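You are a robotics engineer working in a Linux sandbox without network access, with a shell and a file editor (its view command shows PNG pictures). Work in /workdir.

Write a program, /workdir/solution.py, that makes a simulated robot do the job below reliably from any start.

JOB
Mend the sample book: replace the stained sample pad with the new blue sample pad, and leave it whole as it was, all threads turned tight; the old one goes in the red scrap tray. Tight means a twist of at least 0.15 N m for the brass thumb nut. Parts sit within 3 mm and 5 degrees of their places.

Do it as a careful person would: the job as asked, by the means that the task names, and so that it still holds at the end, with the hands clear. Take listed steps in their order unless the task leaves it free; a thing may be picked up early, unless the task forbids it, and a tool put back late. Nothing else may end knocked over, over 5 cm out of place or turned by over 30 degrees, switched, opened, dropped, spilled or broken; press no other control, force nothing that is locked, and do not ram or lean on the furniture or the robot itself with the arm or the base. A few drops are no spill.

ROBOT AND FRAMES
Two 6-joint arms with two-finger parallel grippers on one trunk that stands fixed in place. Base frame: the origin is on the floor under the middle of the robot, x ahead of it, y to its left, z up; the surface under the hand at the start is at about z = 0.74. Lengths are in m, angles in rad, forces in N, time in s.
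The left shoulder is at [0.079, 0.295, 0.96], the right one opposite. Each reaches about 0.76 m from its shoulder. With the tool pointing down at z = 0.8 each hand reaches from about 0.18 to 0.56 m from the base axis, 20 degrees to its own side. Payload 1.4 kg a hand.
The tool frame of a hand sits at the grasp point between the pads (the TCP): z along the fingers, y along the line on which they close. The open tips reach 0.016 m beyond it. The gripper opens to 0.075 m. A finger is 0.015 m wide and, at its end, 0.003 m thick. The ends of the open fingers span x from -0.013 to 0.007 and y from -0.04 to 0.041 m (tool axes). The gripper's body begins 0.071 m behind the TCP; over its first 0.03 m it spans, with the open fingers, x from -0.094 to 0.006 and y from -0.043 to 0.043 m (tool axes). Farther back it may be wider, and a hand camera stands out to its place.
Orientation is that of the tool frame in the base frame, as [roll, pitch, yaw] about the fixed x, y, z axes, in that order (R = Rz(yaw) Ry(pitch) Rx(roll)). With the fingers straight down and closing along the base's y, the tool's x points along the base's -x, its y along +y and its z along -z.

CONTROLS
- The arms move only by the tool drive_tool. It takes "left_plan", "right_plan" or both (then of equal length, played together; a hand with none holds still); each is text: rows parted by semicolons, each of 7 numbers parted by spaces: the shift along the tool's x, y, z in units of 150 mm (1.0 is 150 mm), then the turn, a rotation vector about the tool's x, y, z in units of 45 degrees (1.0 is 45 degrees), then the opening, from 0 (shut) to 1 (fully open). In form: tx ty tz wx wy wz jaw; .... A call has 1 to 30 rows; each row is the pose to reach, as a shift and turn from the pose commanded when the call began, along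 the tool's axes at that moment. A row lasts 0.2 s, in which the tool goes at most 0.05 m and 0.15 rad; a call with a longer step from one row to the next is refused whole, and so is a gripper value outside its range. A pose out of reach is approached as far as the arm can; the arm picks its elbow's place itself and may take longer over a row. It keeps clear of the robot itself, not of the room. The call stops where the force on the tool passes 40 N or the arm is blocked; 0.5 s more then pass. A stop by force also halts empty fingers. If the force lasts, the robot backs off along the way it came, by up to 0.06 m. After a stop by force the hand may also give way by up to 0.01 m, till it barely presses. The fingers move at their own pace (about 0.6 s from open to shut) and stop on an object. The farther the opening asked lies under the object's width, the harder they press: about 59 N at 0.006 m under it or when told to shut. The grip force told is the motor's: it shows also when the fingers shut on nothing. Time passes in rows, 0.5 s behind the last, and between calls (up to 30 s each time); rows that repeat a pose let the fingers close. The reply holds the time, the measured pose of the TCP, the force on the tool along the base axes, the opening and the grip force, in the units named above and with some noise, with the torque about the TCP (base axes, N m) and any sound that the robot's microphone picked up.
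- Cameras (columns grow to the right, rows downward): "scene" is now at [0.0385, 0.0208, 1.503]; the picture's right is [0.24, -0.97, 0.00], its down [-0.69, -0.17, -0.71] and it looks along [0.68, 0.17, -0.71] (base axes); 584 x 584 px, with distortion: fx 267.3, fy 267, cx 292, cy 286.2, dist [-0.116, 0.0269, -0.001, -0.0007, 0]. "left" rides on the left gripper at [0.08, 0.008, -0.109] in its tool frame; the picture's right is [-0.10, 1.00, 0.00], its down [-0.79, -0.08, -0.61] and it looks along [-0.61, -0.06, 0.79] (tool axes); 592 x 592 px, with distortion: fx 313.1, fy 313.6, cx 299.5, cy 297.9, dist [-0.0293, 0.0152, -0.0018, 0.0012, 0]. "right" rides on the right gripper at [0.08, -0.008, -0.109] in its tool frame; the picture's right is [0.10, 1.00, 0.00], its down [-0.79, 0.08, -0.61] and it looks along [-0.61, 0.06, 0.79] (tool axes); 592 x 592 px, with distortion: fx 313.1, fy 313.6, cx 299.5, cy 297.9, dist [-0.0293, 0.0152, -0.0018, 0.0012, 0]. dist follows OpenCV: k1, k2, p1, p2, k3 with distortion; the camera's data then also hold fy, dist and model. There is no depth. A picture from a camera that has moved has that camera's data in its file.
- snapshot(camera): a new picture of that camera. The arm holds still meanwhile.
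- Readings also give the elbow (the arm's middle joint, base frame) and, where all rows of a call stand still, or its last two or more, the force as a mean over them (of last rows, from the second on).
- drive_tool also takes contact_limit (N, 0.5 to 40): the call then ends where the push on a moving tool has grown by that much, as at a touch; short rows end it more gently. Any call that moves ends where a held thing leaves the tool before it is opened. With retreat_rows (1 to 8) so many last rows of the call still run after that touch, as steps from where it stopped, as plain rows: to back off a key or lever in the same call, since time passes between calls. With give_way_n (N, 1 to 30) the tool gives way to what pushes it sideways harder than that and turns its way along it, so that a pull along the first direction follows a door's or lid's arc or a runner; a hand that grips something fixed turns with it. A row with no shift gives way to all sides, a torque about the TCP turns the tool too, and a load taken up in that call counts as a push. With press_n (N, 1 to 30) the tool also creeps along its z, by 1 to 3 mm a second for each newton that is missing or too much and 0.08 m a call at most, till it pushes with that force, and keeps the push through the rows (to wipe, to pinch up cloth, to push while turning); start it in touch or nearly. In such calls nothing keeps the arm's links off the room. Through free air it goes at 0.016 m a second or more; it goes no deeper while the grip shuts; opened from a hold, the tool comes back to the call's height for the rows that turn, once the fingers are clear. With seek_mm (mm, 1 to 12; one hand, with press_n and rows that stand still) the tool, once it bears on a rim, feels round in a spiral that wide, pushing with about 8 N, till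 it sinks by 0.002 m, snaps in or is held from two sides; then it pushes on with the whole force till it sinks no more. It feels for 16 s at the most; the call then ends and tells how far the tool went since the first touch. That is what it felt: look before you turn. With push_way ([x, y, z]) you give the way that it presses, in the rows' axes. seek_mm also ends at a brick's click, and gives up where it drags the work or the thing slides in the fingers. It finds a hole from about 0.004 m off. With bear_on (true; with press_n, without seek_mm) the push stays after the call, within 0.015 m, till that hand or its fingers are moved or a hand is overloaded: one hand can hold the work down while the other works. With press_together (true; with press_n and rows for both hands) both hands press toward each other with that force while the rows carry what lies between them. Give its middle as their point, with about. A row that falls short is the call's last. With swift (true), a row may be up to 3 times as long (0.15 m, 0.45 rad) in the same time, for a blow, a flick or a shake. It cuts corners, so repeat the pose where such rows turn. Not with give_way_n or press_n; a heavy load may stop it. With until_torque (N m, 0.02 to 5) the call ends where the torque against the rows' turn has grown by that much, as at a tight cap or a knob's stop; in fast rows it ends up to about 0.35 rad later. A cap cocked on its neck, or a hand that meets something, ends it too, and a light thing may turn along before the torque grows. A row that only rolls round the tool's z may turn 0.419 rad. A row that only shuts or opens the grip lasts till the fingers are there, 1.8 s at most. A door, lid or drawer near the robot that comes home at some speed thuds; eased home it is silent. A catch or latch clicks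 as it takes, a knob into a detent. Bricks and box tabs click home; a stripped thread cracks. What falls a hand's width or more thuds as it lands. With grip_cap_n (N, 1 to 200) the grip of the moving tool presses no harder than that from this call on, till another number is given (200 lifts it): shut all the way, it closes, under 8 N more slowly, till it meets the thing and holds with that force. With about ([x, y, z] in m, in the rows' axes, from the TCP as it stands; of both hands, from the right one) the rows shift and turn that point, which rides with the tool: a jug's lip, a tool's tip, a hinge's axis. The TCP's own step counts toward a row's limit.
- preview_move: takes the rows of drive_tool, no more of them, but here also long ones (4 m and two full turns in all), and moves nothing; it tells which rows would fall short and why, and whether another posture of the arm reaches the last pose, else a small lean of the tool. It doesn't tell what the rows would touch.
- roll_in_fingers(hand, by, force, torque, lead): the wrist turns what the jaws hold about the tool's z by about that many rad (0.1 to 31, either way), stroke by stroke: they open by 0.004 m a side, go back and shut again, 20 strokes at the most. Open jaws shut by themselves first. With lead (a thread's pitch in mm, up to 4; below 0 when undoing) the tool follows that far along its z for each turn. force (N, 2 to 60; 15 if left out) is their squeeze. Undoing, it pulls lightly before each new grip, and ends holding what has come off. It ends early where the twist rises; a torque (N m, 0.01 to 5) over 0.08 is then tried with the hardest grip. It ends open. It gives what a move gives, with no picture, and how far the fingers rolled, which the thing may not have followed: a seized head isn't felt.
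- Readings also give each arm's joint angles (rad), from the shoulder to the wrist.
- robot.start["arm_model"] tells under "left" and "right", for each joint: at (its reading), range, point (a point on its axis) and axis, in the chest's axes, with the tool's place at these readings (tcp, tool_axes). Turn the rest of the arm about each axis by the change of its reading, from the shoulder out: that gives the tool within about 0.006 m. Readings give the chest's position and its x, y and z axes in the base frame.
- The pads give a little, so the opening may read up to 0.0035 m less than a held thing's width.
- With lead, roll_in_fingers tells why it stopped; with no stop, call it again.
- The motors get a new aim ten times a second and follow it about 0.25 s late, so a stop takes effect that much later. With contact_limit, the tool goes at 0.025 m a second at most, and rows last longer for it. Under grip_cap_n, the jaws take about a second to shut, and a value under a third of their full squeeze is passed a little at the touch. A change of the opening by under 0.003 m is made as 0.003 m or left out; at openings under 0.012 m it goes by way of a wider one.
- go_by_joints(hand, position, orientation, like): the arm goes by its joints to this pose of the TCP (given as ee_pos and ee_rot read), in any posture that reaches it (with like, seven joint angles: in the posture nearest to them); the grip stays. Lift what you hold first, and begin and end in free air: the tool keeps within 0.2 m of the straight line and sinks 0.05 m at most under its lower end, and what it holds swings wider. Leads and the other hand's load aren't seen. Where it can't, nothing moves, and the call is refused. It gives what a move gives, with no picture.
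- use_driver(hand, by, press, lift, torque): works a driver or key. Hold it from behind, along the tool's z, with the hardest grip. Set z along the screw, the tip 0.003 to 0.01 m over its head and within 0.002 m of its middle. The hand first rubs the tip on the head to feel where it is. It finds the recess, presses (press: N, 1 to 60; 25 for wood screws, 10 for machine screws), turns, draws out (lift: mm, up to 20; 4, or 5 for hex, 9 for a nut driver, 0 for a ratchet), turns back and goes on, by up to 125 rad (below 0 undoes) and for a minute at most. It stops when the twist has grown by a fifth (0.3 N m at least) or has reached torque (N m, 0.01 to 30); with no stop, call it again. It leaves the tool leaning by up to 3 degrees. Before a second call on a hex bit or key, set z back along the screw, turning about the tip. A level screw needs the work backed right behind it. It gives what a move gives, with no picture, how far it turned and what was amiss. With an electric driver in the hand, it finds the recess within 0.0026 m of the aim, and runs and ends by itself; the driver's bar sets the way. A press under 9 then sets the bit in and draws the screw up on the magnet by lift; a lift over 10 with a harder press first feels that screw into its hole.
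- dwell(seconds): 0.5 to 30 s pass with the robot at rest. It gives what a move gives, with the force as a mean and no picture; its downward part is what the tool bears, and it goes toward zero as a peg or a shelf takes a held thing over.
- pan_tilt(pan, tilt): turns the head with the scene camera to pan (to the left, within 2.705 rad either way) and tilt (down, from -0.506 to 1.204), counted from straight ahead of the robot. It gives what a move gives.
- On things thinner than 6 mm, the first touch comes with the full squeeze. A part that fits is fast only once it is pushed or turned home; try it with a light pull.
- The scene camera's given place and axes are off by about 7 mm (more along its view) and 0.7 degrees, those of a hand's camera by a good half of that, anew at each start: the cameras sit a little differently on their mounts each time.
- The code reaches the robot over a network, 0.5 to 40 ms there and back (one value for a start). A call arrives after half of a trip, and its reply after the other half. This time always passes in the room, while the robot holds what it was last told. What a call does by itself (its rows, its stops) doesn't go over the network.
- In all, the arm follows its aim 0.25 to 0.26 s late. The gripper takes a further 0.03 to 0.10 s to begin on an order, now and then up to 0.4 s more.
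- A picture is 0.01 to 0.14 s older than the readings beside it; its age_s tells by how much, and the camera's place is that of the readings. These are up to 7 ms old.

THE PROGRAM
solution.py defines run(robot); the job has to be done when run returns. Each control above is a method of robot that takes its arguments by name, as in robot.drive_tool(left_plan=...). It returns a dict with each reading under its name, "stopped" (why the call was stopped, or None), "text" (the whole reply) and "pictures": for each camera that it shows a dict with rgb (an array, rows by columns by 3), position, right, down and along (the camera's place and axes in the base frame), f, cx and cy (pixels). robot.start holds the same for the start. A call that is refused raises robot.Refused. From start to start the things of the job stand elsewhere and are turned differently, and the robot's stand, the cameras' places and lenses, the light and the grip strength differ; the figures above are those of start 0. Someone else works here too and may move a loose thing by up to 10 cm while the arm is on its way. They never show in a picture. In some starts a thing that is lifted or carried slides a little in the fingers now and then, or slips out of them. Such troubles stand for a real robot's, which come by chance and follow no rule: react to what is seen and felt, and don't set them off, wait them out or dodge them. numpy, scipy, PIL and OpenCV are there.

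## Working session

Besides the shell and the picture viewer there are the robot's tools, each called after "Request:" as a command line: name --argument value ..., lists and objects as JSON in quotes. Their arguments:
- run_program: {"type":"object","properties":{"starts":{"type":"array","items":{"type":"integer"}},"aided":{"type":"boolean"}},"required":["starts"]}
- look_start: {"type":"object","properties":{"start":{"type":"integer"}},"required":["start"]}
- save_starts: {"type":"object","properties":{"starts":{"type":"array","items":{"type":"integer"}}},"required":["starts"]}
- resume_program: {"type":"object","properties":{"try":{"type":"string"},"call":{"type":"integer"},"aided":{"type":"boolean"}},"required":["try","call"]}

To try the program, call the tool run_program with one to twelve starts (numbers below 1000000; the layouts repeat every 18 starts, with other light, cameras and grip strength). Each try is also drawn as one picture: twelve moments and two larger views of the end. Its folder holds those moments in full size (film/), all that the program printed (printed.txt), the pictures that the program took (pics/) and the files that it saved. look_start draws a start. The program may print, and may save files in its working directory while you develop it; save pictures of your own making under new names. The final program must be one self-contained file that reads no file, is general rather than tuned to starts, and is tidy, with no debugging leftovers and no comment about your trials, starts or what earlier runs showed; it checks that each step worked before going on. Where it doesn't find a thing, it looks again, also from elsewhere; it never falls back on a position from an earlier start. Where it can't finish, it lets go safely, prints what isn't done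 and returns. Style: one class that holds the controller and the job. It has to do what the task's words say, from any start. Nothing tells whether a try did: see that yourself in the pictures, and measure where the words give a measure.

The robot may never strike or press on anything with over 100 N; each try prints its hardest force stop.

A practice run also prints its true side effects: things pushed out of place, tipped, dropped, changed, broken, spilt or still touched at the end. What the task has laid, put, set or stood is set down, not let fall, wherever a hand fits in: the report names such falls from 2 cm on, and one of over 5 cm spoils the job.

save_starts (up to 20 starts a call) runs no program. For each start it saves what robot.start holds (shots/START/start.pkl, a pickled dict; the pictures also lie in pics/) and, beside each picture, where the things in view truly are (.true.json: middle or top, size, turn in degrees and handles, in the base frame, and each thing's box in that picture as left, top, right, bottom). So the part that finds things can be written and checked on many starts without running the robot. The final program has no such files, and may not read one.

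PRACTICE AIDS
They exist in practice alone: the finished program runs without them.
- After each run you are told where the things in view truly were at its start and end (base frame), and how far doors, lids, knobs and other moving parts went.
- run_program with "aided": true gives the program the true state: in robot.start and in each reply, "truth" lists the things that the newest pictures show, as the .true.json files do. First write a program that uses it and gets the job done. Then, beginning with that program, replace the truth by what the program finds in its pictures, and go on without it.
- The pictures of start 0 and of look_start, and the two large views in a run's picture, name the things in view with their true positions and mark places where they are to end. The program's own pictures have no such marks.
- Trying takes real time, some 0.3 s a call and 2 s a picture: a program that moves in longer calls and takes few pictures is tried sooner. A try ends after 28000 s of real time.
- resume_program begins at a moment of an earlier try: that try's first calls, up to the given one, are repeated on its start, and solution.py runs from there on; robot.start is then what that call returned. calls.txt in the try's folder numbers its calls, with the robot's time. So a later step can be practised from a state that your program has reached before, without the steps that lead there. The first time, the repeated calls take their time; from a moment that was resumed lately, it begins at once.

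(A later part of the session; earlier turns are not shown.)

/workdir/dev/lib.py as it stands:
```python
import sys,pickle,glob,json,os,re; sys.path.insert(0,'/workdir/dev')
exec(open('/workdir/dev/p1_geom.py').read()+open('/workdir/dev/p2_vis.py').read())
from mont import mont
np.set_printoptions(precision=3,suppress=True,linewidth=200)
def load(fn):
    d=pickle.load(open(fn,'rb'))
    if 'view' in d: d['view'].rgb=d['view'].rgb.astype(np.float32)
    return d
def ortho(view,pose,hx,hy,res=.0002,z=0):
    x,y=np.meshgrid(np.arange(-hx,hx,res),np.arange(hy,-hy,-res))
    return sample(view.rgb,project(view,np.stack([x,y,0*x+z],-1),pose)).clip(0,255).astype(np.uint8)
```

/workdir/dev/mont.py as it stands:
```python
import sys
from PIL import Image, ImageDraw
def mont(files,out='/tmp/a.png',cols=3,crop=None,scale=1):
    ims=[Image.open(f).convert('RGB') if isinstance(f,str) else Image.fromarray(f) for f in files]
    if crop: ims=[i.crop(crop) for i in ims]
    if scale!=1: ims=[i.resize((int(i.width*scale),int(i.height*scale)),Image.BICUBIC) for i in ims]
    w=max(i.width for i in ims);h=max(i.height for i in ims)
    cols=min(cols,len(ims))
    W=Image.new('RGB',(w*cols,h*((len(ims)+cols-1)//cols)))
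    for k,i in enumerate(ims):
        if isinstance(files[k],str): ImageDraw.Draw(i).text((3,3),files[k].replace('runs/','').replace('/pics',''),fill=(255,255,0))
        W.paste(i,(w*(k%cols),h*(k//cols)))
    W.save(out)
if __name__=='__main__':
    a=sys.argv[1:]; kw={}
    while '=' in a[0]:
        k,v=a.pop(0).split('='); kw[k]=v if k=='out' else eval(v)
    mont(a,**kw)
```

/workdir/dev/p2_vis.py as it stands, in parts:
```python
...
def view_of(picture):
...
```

View /tmp/a.png

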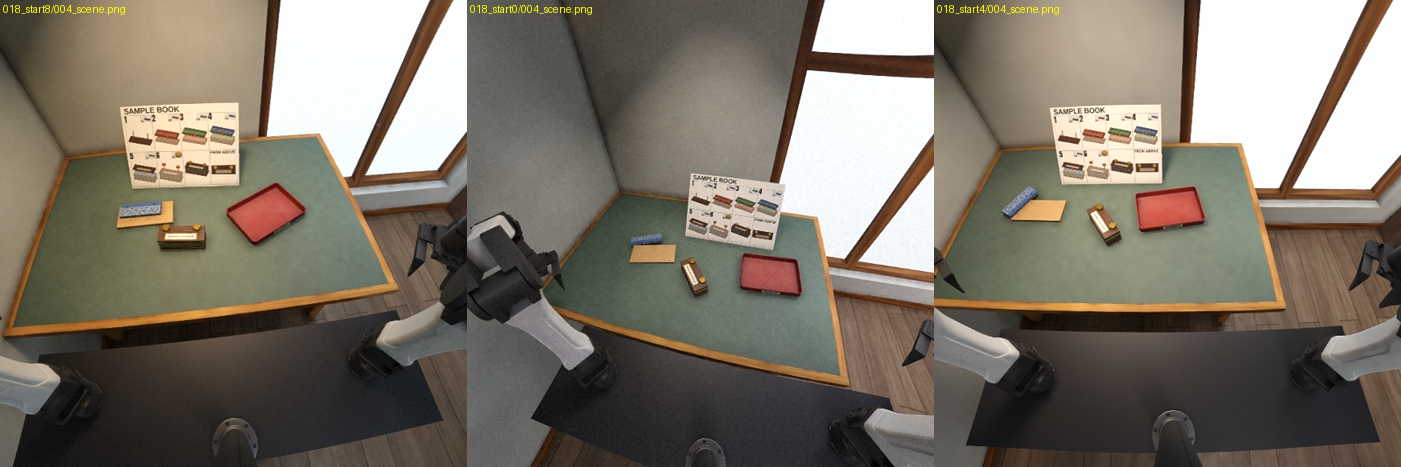

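```bash
cd /workdir && cat > dev/t12.py <<'EOF'
from lib import *
def chroma(rgb):
    l=np.log(rgb+6); return np.stack([l[...,0]-l[...,1],l[...,2]-l[...,1],l[...,1]],-1)
def table_of(rgb):
    c=chroma(cv2.blur(rgb,(5,5)))[60:260].reshape(-1,3); return np.median(c,0)
for s in range(18):
    st=pickle.load(open(f'shots/{s}/start.pkl','rb')); print(s,*[table_of(view_of(st['pictures'][c]).rgb).round(2) for c in('left','right')],st['left_ee_pos'],st['right_ee_pos'],np.round(st['left_ee_rot'],1))
ims=[]
for fn in ['018_start0/v_blue2','018_start4/v_over0','018_start8/v_over0','012_start10/v_cover_table','012_start10/v_old_table','012_start10/v_open']:
    v=load(f'runs/{fn}.pkl')['view']; s=fn.split('/')[0].split('start')[1]
    c=chroma(cv2.blur(v.rgb,(7,7)))-table_of(view_of(pickle.load(open(f'shots/{s}/start.pkl','rb'))['pictures']['left']).rgb)
    im=np.zeros((440,440,3),np.uint8)+30; ok=v.hidden==0; ok[420:]=0
    x=(c[ok][:,0]*200+140).astype(int).clip(0,439); y=(-c[ok][:,1]*200+180).astype(int).clip(0,439); col=cv2.blur(v.rgb,(7,7))[ok]; im[y,x]=(col/col.max(1,keepdims=True)*230)
    for k in range(-6,9):
        im[:,(140+40*k)%440]//=2; im[(180+40*k)%440]//=2
    cv2.circle(im,(140,180),3,(255,255,255))
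    ims+= [cv2.resize(v.rgb.astype(np.uint8),(330,330)),cv2.resize(im,(330,330),interpolation=cv2.INTER_AREA)]
mont(ims,cols=4)
EOF
python dev/t12.py
```

```text
0 [-0.14 -0.11  4.72] [-0.12 -0.09  4.65] [0.3317, 0.2145, 0.9856] [0.2676, -0.053, 0.9564] [-3.1  0.   3.1]
1 [-0.04 -0.18  4.8 ] [-0.04 -0.16  4.75] [0.3618, 0.236, 0.956] [0.3201, -0.092, 0.956] [ 3.1  0.  -3.1]
2 [ 0.01 -0.24  4.58] [-0.06 -0.27  4.54] [0.3048, 0.1369, 0.9769] [0.2629, -0.0702, 1.0146] [-3.1  0.   3.1]
3 [-0.03 -0.22  4.83] [ 0.12 -0.21  4.61] [0.2967, 0.1532, 1.0027] [0.2583, -0.083, 0.9884] [-3.1  0.   3.1]
4 [-0.01 -0.15  4.83] [ 0.2  -0.17  4.43] [0.3413, 0.2759, 0.9973] [0.2699, -0.037, 0.997] [ 3.1  0.  -3.1]
5 [-0.1  -0.14  4.68] [-0.08 -0.12  4.65] [0.2926, 0.2649, 1.0076] [0.2682, -0.042, 0.9555] [-3.1  0.   3.1]
6 [ 0.   -0.26  4.65] [ 0.12 -0.22  4.63] [0.3209, 0.2215, 0.9553] [0.2703, -0.0483, 0.9559] [-3.1 -0.   3.1]
7 [ 0.05 -0.28  4.71] [-0.07 -0.18  4.64] [0.2853, 0.1732, 1.021] [0.3165, -0.1056, 0.9562] [-3.1 -0.  -3.1]
8 [-0.02 -0.24  4.76] [ 0.04 -0.28  4.79] [0.2942, 0.1612, 1.0066] [0.3124, -0.1157, 0.9561] [3.1 0.  3.1]
9 [-0.03 -0.15  4.82] [-0.08 -0.07  4.92] [0.3582, 0.1698, 0.9557] [0.3229, -0.0915, 0.9558] [3.1 0.  3.1]
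10 [-0.09 -0.17  4.67] [-0.11 -0.13  4.58] [0.3246, 0.2242, 0.9557] [0.2696, -0.0374, 0.9563] [-3.1 -0.  -3.1]
11 [-0.02 -0.2   4.43] [-0.07 -0.15  4.64] [0.3689, 0.2947, 0.9561] [0.2716, -0.0368, 0.9555] [-3.1 -0.  -3.1]
12 [-0.06 -0.19  4.67] [-0.08 -0.17  4.76] [0.3202, 0.2309, 0.9952] [0.2671, -0.0579, 0.9559] [-3.1  0.  -3.1]
13 [ 0.   -0.25  4.67] [ 0.   -0.21  4.85] [0.287, 0.17, 1.0206] [0.3231, -0.0855, 0.9557] [-3.1 -0.   3.1]
14 [-0.09 -0.13  4.71] [-0.13 -0.09  4.66] [0.3042, 0.139, 1.0052] [0.3172, -0.1039, 0.9561] [-3.1  0.   3.1]
15 [-0.   -0.2   4.73] [-0.05 -0.11  4.65] [0.3392, 0.1962, 0.9558] [0.3249, -0.0778, 0.956] [ 3.1 -0.  -3.1]
16 [-0.08 -0.2   4.67] [ 0.04 -0.17  4.71] [0.2936, 0.1623, 1.011] [0.2606, -0.0866, 1.0078] [-3.1  0.   3.1]
17 [-0.05 -0.19  4.59] [-0.06 -0.17  4.6 ] [0.348, 0.2589, 0.9875] [0.2679, -0.0563, 0.9558] [ 3.1  0.  -3.1]
```

View /tmp/a.png

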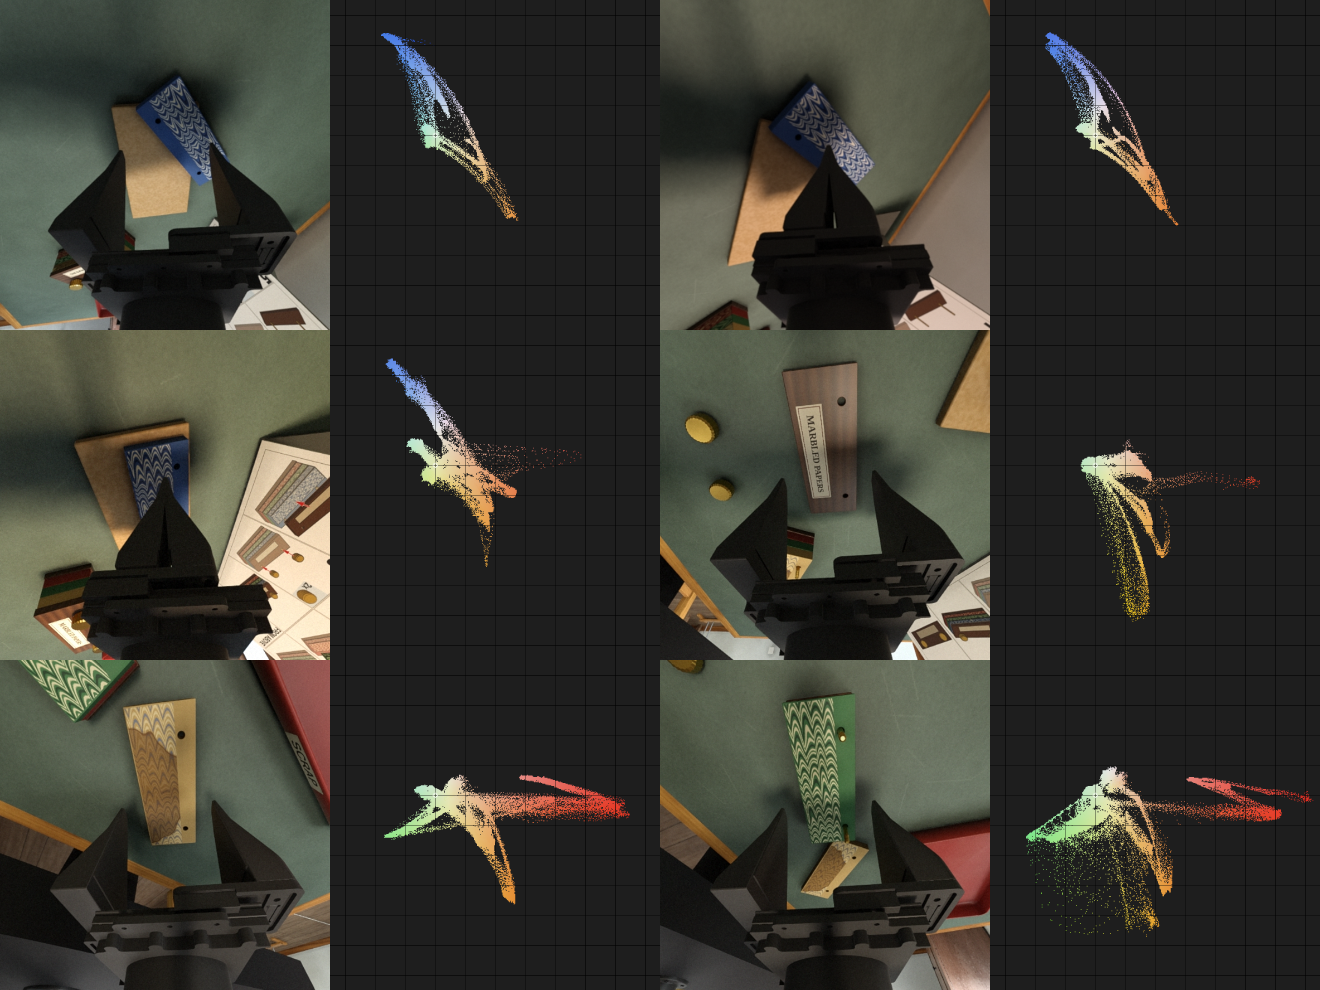

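```bash
cd /workdir; ls; ls dev runs | head -100; cat dev/mk.sh; cat dev/p1_geom.py
```

```text
dev
pics
runs
shots
solution.py
start0
dev:
base0.py
dbg.py
exp.py
exp_dis.py
exp_ins.py
fits.py
lib.py
mk.sh
mont.py
p1_geom.py
p2_vis.py
p3_ctl.py
t1.py
t10.py
t11.py
t12.py
t2.py
t3.py
t4.py
t5.py
t6.py
t7.py
t8.py
t9.py
vis0.py

runs:
003_start0
004_start0
005_start0
006_start0
007_start0
007_start10
007_start17
008_start0
009_start10
010_start10
011_start10
012_start10
013_start10
014_start10
015_start10
016_start10
017_start10
018_start0
018_start4
018_start8
cd /workdir; cat dev/p1_geom.py dev/p2_vis.py dev/p3_ctl.py dev/dbg.py dev/exp.py > solution.py
"""Mend the sample book: swap its stained pad for the new blue one.

The left arm does the work. The scene camera tells roughly where things lie; the
hand camera, calibrated against the fingers and the book, places them exactly by
fitting their edges. The arm is soft, so it presses by aiming beyond what it touches.

Poses are 4 x 4 matrices. The frame of a thing sits in the middle of its underside,
with x along its length and, for the parts of the book, +y toward the posts.
"""
from types import SimpleNamespace as Record

import cv2
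import numpy as np
from numpy.linalg import inv, norm
from scipy.optimize import least_squares
from scipy.spatial.transform import Rotation

TABLE = 0.74
OPEN = 0.075                        # the widest opening of the jaws
TIP = 0.016                         # how far the fingertips reach beyond the TCP
COVER = (0.075, 0.029, 0.008)       # half length, half width, thickness
PAD = (0.074, 0.028, 0.012)
STRIPE = 0.011                      # where a pad's plain binding strip begins
PAD_SEAT = 0.032                    # heights in the book
COVER_SEAT = 0.044
NUT_SEAT = 0.052
POST_TOP = 0.060
POSTS = np.array([[-0.05, 0.016, 0.0], [0.05, 0.016, 0.0]])
NUT_RADIUS, NUT_HEIGHT = 0.0121, 0.014
# A finger's outline as its camera sees it (tool axes, y counted from the pad).
FINGER = np.array([[-40.2, 1.3, -21.9], [-18.9, -0.1, 1.8], [-6.7, 0, 16], [3.9, 0, 16],
                   [4.1, 2.7, 16], [4.5, 7.3, -11.4], [4.7, 14.3, -28.75]]) / 1000
PLAIN, LIGHT, DARK, YELLOW, BLUE = range(5)     # kinds of edge, by what lies on their inner side
PIECE = 8                               # points in one piece of an edge


# ---------------------------------------------------------------- poses

def frame(place=(0, 0, 0), turn=(0, 0, 0)):
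    pose = np.eye(4)
    pose[:3, :3] = cv2.Rodrigues(np.array(turn, float))[0]
    pose[:3, 3] = place
    return pose


def upright(place, yaw):
    return frame(place, (0, 0, yaw))


def shifted(pose, by):
    return frame(by) @ pose


def raised(pose, by):
    return shifted(pose, (0, 0, by))


def at_height(pose, z):
    return raised(pose, z - pose[2, 3])


def apply(pose, points):
    return np.asarray(points, float) @ pose[:3, :3].T + pose[:3, 3]


def twist(pose):
    return np.r_[pose[:3, 3], Rotation.from_matrix(pose[:3, :3]).as_rotvec()]


def yaw_of(pose):
    return np.arctan2(pose[1, 0], pose[0, 0])


def tilt_of(pose):
    return np.arccos(np.clip(pose[2, 2], -1, 1))


def wrap(angle):
    return (angle + np.pi) % (2 * np.pi) - np.pi


def hand_pose(place, heading, pitch=0.0):
    """Fingers down, the camera looking toward heading; pitch swings them that way."""
    return upright(place, heading) @ frame(turn=(0, np.pi - pitch, 0))


def heading_of(hand):
    return np.arctan2(-hand[0, 1], hand[1, 1])


# ---------------------------------------------------------------- the arm's geometry

def arm_geometry(start):
    """Axes, lengths and limits of the left arm, in the base frame."""
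    model, used = start["arm_model"]["left"], [0, 1, 3, 4, 5, 6]
    chest = np.array(start["chest position"])
    points, axes = np.array(model["point"])[used] + chest, np.array(model["axis"])[used]
    tool = frame(model["tcp"] + chest, Rotation.from_matrix(np.array(model["tool_axes"]).T).as_rotvec())
    wrist = points[5] + axes[5] * ((points[4] - points[5]) @ axes[5])
    arm = Record(points=points, axes=axes, at=np.array(model["at"])[used], tool=tool,
                 limits=np.array(model["range"])[used], wrist=apply(inv(tool), wrist),
                 base=np.r_[points[0, :2], points[1, 2]], out=norm((points[1] - points[0])[:2]),
                 upper=norm(points[2] - points[1]), fore=norm(points[3] - points[2]),
                 link=norm(wrist - points[3]), zero=np.zeros(6))
    arm.zero = arm.at - joints_for(arm, tool)[0]
    return arm


def tool_for(arm, joints):
    pose = np.eye(4)
    for point, axis, angle in zip(arm.points, arm.axes, joints - arm.at):
        pose = pose @ frame(point, axis * angle) @ frame(-point)
    return pose @ arm.tool


def joints_for(arm, tool):
    """The joint angles for a tool pose, and the reach that is left over."""
    wrist = apply(tool, arm.wrist) - arm.base
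    bearing = np.arctan2(wrist[1], wrist[0])
    axes = upright((0, 0, 0), -bearing)[:3, :3] @ tool[:3, :3]
    slope = np.pi - np.arctan2(axes[0, 2], -axes[2, 2])
    out = norm(wrist[:2]) - arm.out - arm.link * np.sin(slope)
    up = wrist[2] - arm.link * np.cos(slope)
    span = np.hypot(out, up)
    elbow = np.arccos(np.clip((span ** 2 - arm.upper ** 2 - arm.fore ** 2) / (2 * arm.upper * arm.fore), -1, 1))
    shoulder = np.arctan2(out, up) - np.arctan2(arm.fore * np.sin(elbow), arm.upper + arm.fore * np.cos(elbow))
    joints = [-bearing, shoulder, elbow, slope - shoulder - elbow,
              np.arcsin(np.clip(axes[1, 2], -1, 1)), np.arctan2(-axes[1, 0], axes[1, 1])]
    return joints + arm.zero, arm.upper + arm.fore - span
```

```bash
cd /workdir; cat dev/p2_vis.py
```

```text
# ---------------------------------------------------------------- cameras

def view_of(picture):
    axes = np.array([picture["right"], picture["down"], picture["along"]]).T
    return Record(pose=frame(picture["position"], Rotation.from_matrix(axes).as_rotvec()),
                  rgb=np.asarray(picture["rgb"], np.float32), hidden=None,
                  focus=np.array([picture["f"], picture.get("fy", picture["f"])]),
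                  centre=np.array([picture["cx"], picture["cy"]]),
                  dist=np.array(picture.get("dist", np.zeros(5)), float))


def project(view, points, pose=np.eye(4)):
    """The pixels of points that are given in the frame pose."""
    seen = apply(inv(view.pose) @ pose, points)
    x, y = np.moveaxis(seen[..., :2] / np.maximum(seen[..., 2:], 1e-3), -1, 0)
    k1, k2, p1, p2, k3 = view.dist
    r = np.minimum(x * x + y * y, 4)
    gain = 1 + r * (k1 + r * (k2 + r * k3))
    return np.stack([x * gain + 2 * p1 * x * y + p2 * (r + 2 * x * x),
                     y * gain + 2 * p2 * x * y + p1 * (r + 2 * y * y)], -1) * view.focus + view.centre


def sample(image, pixels):
    grid = pixels.reshape(-1, pixels.shape[-2], 2).astype(np.float32)
    values = cv2.remap(image, grid, None, cv2.INTER_LINEAR, borderMode=cv2.BORDER_REPLICATE)
    return values.reshape(pixels.shape[:-1] + image.shape[2:])


def in_sight(view, pixels):
    rows, columns = view.rgb.shape[:2]
    inside = (pixels > 3).all(-1) & (pixels < [columns - 4, rows - 4]).all(-1)
    return inside if view.hidden is None else inside & (sample(view.hidden, pixels) == 0)


def box_corners(low, high):
    return np.array([[x, y, z] for x in (low[0], high[0]) for y in (low[1], high[1]) for z in (low[2], high[2])])


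def hull_mask(view, pose, solids):
    """The pixels that convex solids hide, with a small margin."""
    mask = np.zeros(view.rgb.shape[:2], np.uint8)
    for corners in solids:
        cv2.fillConvexPoly(mask, cv2.convexHull(project(view, corners, pose).astype(np.int32)), 255)
    return cv2.dilate(mask, np.ones((7, 7), np.uint8))


def gripper_solids(opening):
    finger = np.vstack([FINGER, [[0.005, 0.023, -0.056], [0.005, 0, -0.056], [-0.09, 0, -0.056]]])
    half = opening / 2
    return [(finger + [0, half, 0]) * [1, side, 1] for side in (1, -1)] + [
        box_corners((-0.09, -half - 0.025, -0.15), (0.007, half + 0.025, -0.054))]


# ---------------------------------------------------------------- edge models

def line(a, b, outward, kind, step=0.012):
    a, b = np.array(a, float), np.array(b, float)
    count = max(1, int(norm(b - a) / step + 0.3)) * PIECE
    points = a + np.arange(1, count + 1)[:, None] / (count + 1) * (b - a)
    return [(piece, np.tile(np.array(outward, float), (PIECE, 1)), kind) for piece in points.reshape(-1, PIECE, 3)]


def rectangle(half_x, y0, y1, z, kind):
    pieces = []
    for side, y in ((-1, y0), (1, y1)):
        pieces += line((-half_x, y, z), (half_x, y, z), (0, side, 0), kind)
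        pieces += line((side * half_x, y0, z), (side * half_x, y1, z), (side, 0, 0), kind, 0.008)
    return pieces


def arc(centre, radius, kind, count, middle=0.0, span=2 * np.pi):
    angles = middle + span * ((np.arange(count * PIECE) + 0.5) / (count * PIECE) - 0.5)
    outward = np.stack([np.cos(angles), np.sin(angles), 0 * angles], -1).reshape(count, PIECE, 3)
    return [(centre + radius * piece, piece, kind) for piece in outward]


def facing_edges(eye, size, z):
    """The level edges at height z on those sides of a slab that face the eye."""
    (x, y, _), pieces = size, []
    for side in (1, -1):
        if side * eye[0] > x + 0.02:
            pieces += line((side * x, -y, z), (side * x, y, z), (side, 0, 0), PLAIN, 0.01)
        if side * eye[1] > y + 0.02:
            pieces += line((-x, side * y, z), (x, side * y, z), (0, side, 0), PLAIN, 0.015)
    return pieces


def corner_edges(eye, size, z0, z1):
    """The upright edges of a slab that belong to its outline."""
    x, y, _ = size
    return [piece for a in (1, -1) for b in (1, -1) if (a * eye[0] > x) != (b * eye[1] > y)
            for piece in line((a * x, b * y, z0), (a * x, b * y, z1), (a, b, 0), PLAIN)]


def nut_edges(eye, foot):
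    """A nut's bright chamfer, its far and near rims and its flanks."""
    toward = np.arctan2(eye[1] - foot[1], eye[0] - foot[0])
    low, high = foot + [0, 0, 0.0032], foot + [0, 0, 0.0122]
    pieces = (arc(high, NUT_RADIUS, LIGHT, 6, toward, 2.2) + arc(low, NUT_RADIUS, YELLOW, 5, toward, 3.0)
              + arc(high + [0, 0, 0.0007], NUT_RADIUS, YELLOW, 7, toward + np.pi, 3.0))
    for side in (1, -1):
        out = side * np.array([-np.sin(toward), np.cos(toward), 0])
        pieces += line(low + NUT_RADIUS * out, high + NUT_RADIUS * out, out, YELLOW)
    return pieces


def cover_edges(z):
    return (rectangle(COVER[0], -COVER[1], COVER[1], z, PLAIN)
            + rectangle(0.0503, -0.0233, -0.001, z + 0.0004, LIGHT))


def model_of(pieces, knobs=()):
    points, outward, kinds = (np.array(column) for column in zip(*pieces))
    return Record(points=points, outward=outward, kinds=kinds, knobs=knobs)


def finger_model(opening):
    pieces = []
    for side in (1, -1):
        corners = (FINGER + [0, opening / 2, 0]) * [1, side, 1]
        for i, count in enumerate((4, 4, 2, 1, 4, 5)):
            outward = (0, -side, 0) if i < 3 else (1, 0, 1) if i == 3 else (0, side, 0)
            edge = line(corners[i], corners[i + 1], outward, DARK, norm(corners[i + 1] - corners[i]) / count)
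            pieces += edge * (2 if i == 3 else 1)
    return lambda eye: model_of(pieces)


def book_model(top, nuts=(), tight=False):
    """The book stacked up to the height top, with nuts on the posts that are named."""
    def model(eye):
        pieces = cover_edges(top) if top == NUT_SEAT else rectangle(PAD[0], -PAD[1], PAD[1], top, PLAIN)
        pieces += facing_edges(eye, COVER, 0.0012) + facing_edges(eye, PAD, 0.0207)
        pieces += corner_edges(eye, PAD, COVER[2], min(top, COVER_SEAT))
        feet = [POSTS[post] + [0, 0, top] for post in nuts]
        for foot in feet:
            pieces += nut_edges(eye, foot)[11:18:2] if tight else []
        return model_of(pieces, feet)
    return model


def hole_edges(z):
    return [piece for post in POSTS for piece in arc(post + [0, 0, z], 0.0033, DARK, 5)]


def pad_model(hue):
    """A pad: its outline, which shows by its hue, the edge of its binding strip and its holes."""
    def model(eye):
        x, y, z = PAD
        pieces = hole_edges(z) + line((-x, STRIPE, z), (x, STRIPE, z), (0, 1, 0), PLAIN, 0.018)
        for side in (1, -1):
            end, flank = (0 if side * eye[0] > x else z), (0 if side * eye[1] > y else z)
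            pieces += line((side * x, -y, end), (side * x, y, end), (side, 0, 0), hue, 0.008)
            pieces += line((-x, side * y, flank), (x, side * y, flank), (0, side, 0), hue)
        return model_of(pieces)
    return model


def cover_model(eye):
    return model_of(cover_edges(COVER[2]) + hole_edges(COVER[2]))


def nut_model(eye):
    return model_of(nut_edges(eye, np.zeros(3)))


# ---------------------------------------------------------------- edge fitting

def behind_nut(points, eye, foot):
    rays = points - eye
    rays = np.where(np.abs(rays) < 1e-9, 1e-9, rays)
    a = (foot - [NUT_RADIUS, NUT_RADIUS, 0] - eye) / rays
    b = (foot + [NUT_RADIUS, NUT_RADIUS, NUT_HEIGHT] - eye) / rays
    enter, leave = np.minimum(a, b).max(-1), np.maximum(a, b).min(-1)
    return (enter < leave) & (enter < 1) & (leave > 0)


def edge_profiles(view, pose, shape, reach):
    """How strongly the colour steps, up to reach pixels beside each visible piece of edge."""
    eye = (inv(pose) @ view.pose)[:3, 3]
    model = shape(eye)
    pixels = project(view, model.points, pose)
    visible = in_sight(view, pixels)
    for foot in model.knobs:
        visible &= ~behind_nut(model.points, eye, foot) | (model.kinds == YELLOW)[:, None]
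    keep = visible.all(1)
    if keep.sum() < 4:
        return None
    points, outward, kinds, pixels = model.points[keep], model.outward[keep], model.kinds[keep], pixels[keep]
    normals = np.gradient(pixels, axis=1)[..., ::-1] * [-1, 1]
    normals /= norm(normals, axis=-1, keepdims=True) + 1e-9
    away = project(view, points + 1e-4 * outward, pose) - pixels
    normals *= np.where((away * normals).sum(-1, keepdims=True) < 0, -1, 1)
    fine = 2 if reach < 10 else 1
    offsets = np.arange(-reach - 1, reach + 1.01, 1 / fine)
    colours = sample(view.rgb, pixels[:, :, None] + normals[:, :, None] * offsets[:, None]).mean(1)
    level = cv2.blur(colours, (4 * fine + 1, 1))[:, fine:-fine] if reach > 4 else colours.mean(1, keepdims=True)
    red, green, blue = np.moveaxis((colours[:, :-2 * fine] - colours[:, 2 * fine:]) / (level + 20), -1, 0)
    light, yellow = (red + green + blue) / 3, (red + green) / 2 - blue
    step = np.sqrt(light ** 2 + 4 * (red - green) ** 2 + 2 * yellow ** 2)
    slopes = [((project(view, points, pose @ frame(e[:3], e[3:])) - pixels) * normals).sum(-1).mean(1) / 1e-5
              for e in np.eye(6) * 1e-5]
    strength = np.choose(kinds[:, None], [step, light, -light, 1.3 * yellow, -1.3 * yellow]).clip(0)
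    peaks = np.zeros_like(strength)
    middle = strength[:, 1:-1]
    peaks[:, 1:-1] = middle * ((middle >= strength[:, :-2]) & (middle > strength[:, 2:]))
    return Record(offsets=offsets[fine:-fine], strength=strength, peaks=peaks, kinds=kinds,
                  slopes=np.stack(slopes, -1), pixels=pixels)


def best_shift(edges, moved, stiffness, scatter, blurs, count):
    """From many random poses, let the edges pull the model; return the shift that fits best."""
    label = (edges.kinds == LIGHT)[:, None]
    merit = edges.peaks ** 2 / (edges.peaks ** 2 + np.where(label, 0.3, 0.12) ** 2) * np.where(label, 2, 1)
    shifts = np.random.default_rng(0).standard_normal((count, 6)) @ np.linalg.cholesky(scatter).T
    shifts[0] = 0
    offsets, rows = edges.offsets, np.arange(len(merit))
    for blur in blurs:
        near = merit[:, None, :] * np.exp(-0.5 * ((offsets[:, None] - offsets) / blur) ** 2)
        pull, aim = near.max(-1), offsets[near.argmax(-1)]
        for last in (False, False, False, True):
            index = np.rint((shifts @ edges.slopes.T - offsets[0]) / (offsets[1] - offsets[0])).astype(int)
            inside = index.clip(0, len(offsets) - 1)
            weights = pull[rows, inside] * (index == inside)
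            if not last:
                pulls = weights[..., None] * edges.slopes / blur ** 2
                total = (pulls * aim[rows, inside][..., None]).sum(1) - stiffness @ moved
                shifts = np.linalg.solve(pulls.transpose(0, 2, 1) @ edges.slopes + stiffness, total[..., None])[..., 0]
    strain = np.einsum("ni,ij,nj->n", shifts + moved, stiffness, shifts + moved)
    return shifts[(weights.sum(1) - 0.3 * strain).argmax()]


def fit_edges(view, guess, shape, doubt):
    """The pose near guess at which shape matches the picture; doubt is guess's covariance.

    share is the part of the visible edges that match, count their number, and
    firmness the information that they give about the pose.
    """
    pose, stiffness = guess, inv(doubt)
    nothing = Record(pose=guess, share=0.0, count=0.0, firmness=np.zeros((6, 6)))
    edges = edge_profiles(view, pose, shape, 3)
    if edges is None:
        return nothing
    reach = int(np.clip(2.5 * np.sqrt(((edges.slopes @ doubt) * edges.slopes).sum(1).max()), 12, 60))
    narrow = inv(stiffness + np.diag(np.repeat([0.002, 0.03], 3) ** -2.0))
    for span, scatter, blurs, count in ((reach, doubt, (6, 3, 1.5), 400), (12, narrow, (3, 1.5, 1), 100),
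                                        (6, narrow / 4, (1.5, 0.8), 40)):
        edges = edge_profiles(view, pose, shape, span)
        if edges is None:
            return nothing
        shift = best_shift(edges, twist(inv(guess) @ pose), stiffness, scatter, blurs, count)
        pose = pose @ frame(shift[:3], shift[3:])
    for _ in range(4):
        edges = edge_profiles(view, pose, shape, 3)
        if edges is None:
            return nothing
        near = edges.peaks * np.exp(-0.5 * (edges.offsets / 1.5) ** 2)
        index = near.argmax(1).clip(1, len(edges.offsets) - 2)
        a, b, c = (edges.strength[np.arange(len(index)), index + k] for k in (-1, 0, 1))
        misses = edges.offsets[index] + 0.5 * (0.5 * (a - c) / np.minimum(a - 2 * b + c, -1e-9)).clip(-1, 1)
        merit = (near.max(1) > 0) * b ** 2 / (b ** 2 + 0.1 ** 2)
        shift, moved = np.zeros(6), twist(inv(guess) @ pose)
        for _ in range(4):
            weights = merit / (1 + ((misses - edges.slopes @ shift) / 0.7) ** 2) ** 2
            pulls = edges.slopes.T * weights / 0.4 ** 2
            shift = np.linalg.solve(pulls @ edges.slopes + stiffness, pulls @ misses - stiffness @ moved)
        pose = pose @ frame(shift[:3], shift[3:])
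    return Record(pose=pose, share=weights.mean(), count=weights.sum(), firmness=pulls @ edges.slopes)


def doubt_of(across, height, tilt, yaw, about=(0, 0, 0)):
    """The covariance of a pose that may be shifted, and turned about a point of its own."""
    lever = np.eye(6)
    lever[:3, 3:] = np.cross(np.eye(3), about)
    return lever @ np.diag(np.array([across, across, height, tilt, tilt, yaw]) ** 2) @ lever.T
```

```bash
cd /workdir; cat dev/p3_ctl.py; cat dev/dbg.py
```

```text
class Mender:
    """The controller of the left arm, and the job."""

    def __init__(self, robot):
        self.robot = robot
        self.state = robot.start
        self.arm = arm_geometry(robot.start)
        self.joint_errors = np.zeros(6)     # true minus read joint angles
        self.sag = 0.0                      # true minus read height
        self.sent = self.reading()          # the pose commanded, as the robot counts it
        self.aim = self.reading()           # the same pose with the errors allowed for
        self.jaw = OPEN
        self.mount = inv(self.sent) @ view_of(robot.start["pictures"]["left"]).pose
        self.mount_doubt = np.diag(np.repeat([0.004, 0.006], 3) ** 2)

    # ------------------------------------------------------------ the hand's pose

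    def reading(self, hand="left"):
        turn = Rotation.from_euler("xyz", self.state[hand + "_ee_rot"]).as_rotvec()
        return frame(self.state[hand + "_ee_pos"], turn)

    def bent(self, pose, errors):
        """Where the tool gets from pose when errors are added to the joint angles."""
        joints = joints_for(self.arm, pose)[0]
        return tool_for(self.arm, joints + errors) @ inv(tool_for(self.arm, joints)) @ pose

    def hand(self):
        """The true pose of the hand, as far as it is known."""
        return raised(self.bent(self.reading(), self.joint_errors), self.sag)

    def bearing(self, place):
        return np.arctan2(place[1] - self.arm.base[1], place[0] - self.arm.base[0])

    def distance(self, place):
        return norm(place[:2] - self.arm.base[:2])

    def reachable(self, pose, margin=0.06):
        joints, spare = joints_for(self.arm, pose)
        joints = joints - self.joint_errors
        low, high = self.arm.limits.T
        return spare > margin / 10 and (joints > low + margin).all() and (joints < high - margin).all()

    # ------------------------------------------------------------ moving

    @staticmethod
    def plan(origin, poses, jaw):
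        units = np.repeat([0.15, np.pi / 4], 3)
        rows = [np.r_[twist(inv(origin) @ pose) / units, jaw / OPEN] for pose in poses]
        return "; ".join(" ".join(f"{value:.6f}" for value in row) for row in rows)

    def drive(self, path, **options):
        """Send the hand along a path of true poses; False if it was stopped on the way."""
        for first in range(0, len(path), 22):
            part = path[first:first + 22]
            poses = [self.bent(raised(pose, -self.sag), -self.joint_errors) for pose in part]
            self.state = self.robot.drive_tool(left_plan=self.plan(self.sent, poses, self.jaw), **options)
            if self.state["stopped"]:
                self.sent, self.aim = self.reading(), self.hand()
                return False
            self.sent, self.aim = poses[-1], part[-1]
        return True

    def path(self, start, goal, step, turn):
        """A straight line, on which the wrist turns the way that its joints allow."""
        a, b = joints_for(self.arm, start)[0], joints_for(self.arm, goal)[0]
        change = b - a
        swing = abs(change[5] - change[0]) + abs(change[1:4].sum()) + abs(change[4])
        swing += abs(change[0]) * max(norm(start[:2, 2]), norm(goal[:2, 2]))
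        count = int(np.ceil(max(norm((goal - start)[:3, 3]) / step, swing / turn, 1)))
        poses = []
        for share in np.arange(1, count) / count:
            pose = tool_for(self.arm, a + share * change)
            pose[:3, 3] = start[:3, 3] + share * (goal - start)[:3, 3]
            poses.append(pose)
        return poses + [goal]

    def move(self, *goals, step=0.025, turn=0.13):
        starts = (self.aim,) + goals
        return self.drive([pose for a, b in zip(starts, goals) for pose in self.path(a, b, step, turn)])

    def settle(self, goal, within=(0.0007, 0.0007, 0.001), tries=6):
        """Aim off until the hand, which friction holds back, has come to goal."""
        for _ in range(tries):
            hand = self.hand()
            miss = (goal - hand)[:3, 3]
            if (np.abs(miss) < within).all():
                break
            aim = goal.copy()
            lead = (self.aim - goal)[:3, 3] + miss * (0.7, 0.7, 0.9)
            aim[:3, 3] += lead.clip(-0.008, 0.008)
            self.move(aim)

    def go(self, goal, step=0.01):
        self.move(goal, step=step)
        self.settle(goal)

    def set_jaws(self, opening, force=200):
        self.jaw = opening
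        self.drive([self.aim], grip_cap_n=force)
        return self.state["left_opening"]

    def park_right_arm(self):
        start = self.reading("right")
        goal = hand_pose((self.arm.base[0] + 0.14, -self.arm.base[1] - 0.17, TABLE + 0.22), -0.6)
        whole = twist(inv(start) @ goal)
        count = int(max(norm(whole[:3]) / 0.035, norm(whole[3:]) / 0.12)) + 1
        poses = [start @ frame(whole[:3] * k / count, whole[3:] * k / count) for k in range(1, count + 1)]
        self.state = self.robot.drive_tool(right_plan=self.plan(start, poses, OPEN))

    # ------------------------------------------------------------ the hand camera

    def hand_view(self, picture=None):
        view = view_of(picture or self.robot.snapshot(camera="left")["pictures"]["left"])
        view.hand = self.hand()
        view.pose = view.hand @ self.mount
        view.hidden = hull_mask(view, view.hand, gripper_solids(self.state["left_opening"]))
        return view

    def calibrate_mount(self, views):
        """Find where the camera sits on the hand, from the outline of the open fingers."""
        stiffness, pull = inv(self.mount_doubt), np.zeros(6)
        for view in views:
            bare = Record(**{**vars(view), "pose": self.mount, "hidden": None})
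            fit = fit_edges(bare, np.eye(4), finger_model(self.state["left_opening"]), self.mount_doubt)
            if fit.share > 0.6:
                stiffness += fit.firmness / len(views)
                pull += (fit.firmness + inv(self.mount_doubt)) @ twist(fit.pose) / len(views)
        shift = np.linalg.solve(stiffness, pull)
        self.mount, self.mount_doubt = inv(frame(shift[:3], shift[3:])) @ self.mount, inv(stiffness)

    def calibrate_joints(self, book):
        """Look at the closed book from several sides and solve for the joints' errors."""
        sights, middle = [], book[:3, 3] + [0, 0, NUT_SEAT]
        for side, pitch, height in ((-1.4, 0, 0.06), (-0.7, 0.35, 0.09), (0, 0, 0.06), (0, 0.5, 0.05),
                                    (0.7, 0.35, 0.09), (1.4, 0, 0.06)):
            pose = hand_pose(middle + [0, 0, height], self.bearing(middle) + side, pitch)
            while not self.reachable(pose, 0.15):
                pose = shifted(pose, np.r_[(self.arm.base - middle)[:2] * 0.02, 0])
            self.move(pose, pose)
            view = self.hand_view()
            doubt = doubt_of(0.008, 0.005, 0.04, 0.06, (inv(book) @ view.hand)[:3, 3])
            fit = fit_edges(view, book, book_model(NUT_SEAT, (0, 1), True), doubt)
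            if fit.share > 0.45 and fit.count > 25:
                held = inv(fit.pose) @ view.hand
                noise = 4 * inv(fit.firmness) + doubt_of(0.0008, 0.0005, 0.004, 0.003, held[:3, 3])
                sights.append((self.reading(), held, np.linalg.cholesky(inv(noise)).T))

        def misfit(values):
            place = upright((*(book[:2, 3] + values[7:9]), TABLE), yaw_of(book) + values[9])
            terms = [weight @ twist(inv(place) @ raised(self.bent(read, values[:6]), values[6]) @ inv(held))
                     for read, held, weight in sights]
            return np.concatenate(terms + [values / spread])

        spread = np.array([0.01, 0.015, 0.025, 0.05, 0.03, 0.08, 0.002, 0.01, 0.01, 0.05])
        solution = least_squares(misfit, np.zeros(10), x_scale=spread, diff_step=None, loss="soft_l1", f_scale=2)
        values = solution.x
        self.joint_errors, self.sag = values[:6], values[6]
        self.aim = raised(self.bent(self.sent, self.joint_errors), self.sag)
        print('calib', len(sights), np.degrees(values[:6]).round(2), values[6:].round(4), solution.cost)
        return upright((*(book[:2, 3] + values[7:9]), TABLE), yaw_of(book) + values[9])


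# ======== development only
import sys, pickle
np.set_printoptions(precision=4, suppress=True, linewidth=200)
_fit = fit_edges; _n=[0]
def draw_fit(view,pose,shape,guess=None,S=2):
    im=cv2.resize(view.rgb,None,fx=S,fy=S,interpolation=cv2.INTER_CUBIC).clip(0,255).astype(np.uint8)
    for P,good,bad in ((guess,(255,255,0),(255,255,0)),(pose,(0,255,0),(255,0,255))):
        e=edge_profiles(view,P,shape,3) if P is not None else None
        if e is None: continue
        w=(e.peaks*(np.abs(e.offsets)<=.5)).max(1)
        for uv,k in zip(e.pixels,w):
            cv2.polylines(im,[((((uv[1:-1] if P is pose else uv[[3,3]])+.5)*S-.5)*16).astype(np.int32)],False,good if k>.08 else bad,1,cv2.LINE_AA,4)
    return im
def fit_edges(view,guess,shape,doubt):
    f=_fit(view,guess,shape,doubt); _n[0]+=1
    name=shape.__qualname__.split('_')[0]
    cv2.imwrite(f'fit{_n[0]:03d}.jpg',draw_fit(view,f.pose,shape,guess)[...,::-1])
    d=twist(inv(guess)@f.pose)
    pickle.dump(dict(view=Record(**{**vars(view),'rgb':view.rgb.astype(np.uint8)}),guess=guess,doubt=doubt,name=name,args=[c.cell_contents for c in shape.__closure__ or ()] if name!='finger' else None,pose=f.pose),open(f'fit{_n[0]:03d}.pkl','wb'))
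    print(f'    fit{_n[0]:03d} {name} share {f.share:.2f} n {f.count:.0f} at',(f.pose[:3,3]*1e3).round(1),f'{np.degrees(yaw_of(f.pose)):.1f} moved',(d[:3]*1e3).round(1),np.degrees(d[3:]).round(1))
    return f
def truth(m,names=('sample book','brass thumb nut')):
    return ' | '.join(f"{t['name'][:5]} {[round(c*1e3) for c in t['centre']]} {t['yaw']:.0f} {t['tilt']}" for t in m.state.get('truth',[]) if t['name'] in names)
def true_pose(m,name,k=0):
    t=[t for t in m.state['truth'] if t['name']==name][k]
    return upright(t['centre'][:2]+[t['foot_top_z'][0]],np.radians(t['yaw']))
def show(m,tag,names=('sample book','brass thumb nut')):
    h=m.hand(); l=m.state
    print(tag,f"t{l['time']:.0f}",(h[:3,3]*1e3).round(1),'e',((h-m.aim)[:3,3]*1e3).round(1),f'{np.degrees(wrap(heading_of(h)-heading_of(m.aim))):.1f}','Fz',l['left_contact_force'][2],'Tz',l['left_ft_torque'][2],'o',l['left_opening'],l['left_grip_force'],l['stopped'] or '',{k:v for k,v in l.items() if 'sound' in k or 'hear' in k} or '',truth(m,names))
class Counted:
    def __init__(s,robot): s.r=robot; s.n=0; s.start=robot.start; s.Refused=robot.Refused
    def __getattr__(s,k):
        def f(**kw):
            out=getattr(s.r,k)(**kw); s.n+=1
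            snd=[l for l in out['text'].split('\n') if 'sound' in l or 'heard' in l]
            if out.get('stopped') or snd: print('   !!',s.n,k,out.get('stopped'),snd)
            return out
        return f
def checkpoint(m,name,**more):
    m.move(m.aim)
    pickle.dump(({k:v for k,v in vars(m).items() if k not in('robot','state')},m.robot.n,more),open(f'ck_{name}.pkl','wb')); print('CHECKPOINT',name,m.robot.n)
def restore(robot,run,name):
    st,n,more=pickle.load(open(f'/workdir/runs/{run}/ck_{name}.pkl','rb'))
    m=Mender.__new__(Mender); vars(m).update(st); m.robot=Counted(robot); m.robot.n=n; m.state=robot.start
    return m,Record(**more)
def keep(m,name,**more):
    v=m.hand_view(); pickle.dump(dict(view=Record(**{**vars(v),'rgb':v.rgb.astype(np.uint8)}),truth=m.state.get('truth'),**more),open(f'v_{name}.pkl','wb'))
    cv2.imwrite(f'v_{name}.png',v.rgb[...,::-1].astype(np.uint8)); return v
_drive=Mender.drive; _lag=open('lag.txt','w',buffering=1)
def drive(m,path,**o):
    ok=_drive(m,path,**o); l=m.state
    print(*np.r_[m.robot.n,joints_for(m.arm,m.sent)[0],joints_for(m.arm,m.reading())[0],l['left_contact_force'],l['left_ft_torque'],l['left_joint angles']].round(5),file=_lag); return ok
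Mender.drive=drive
```

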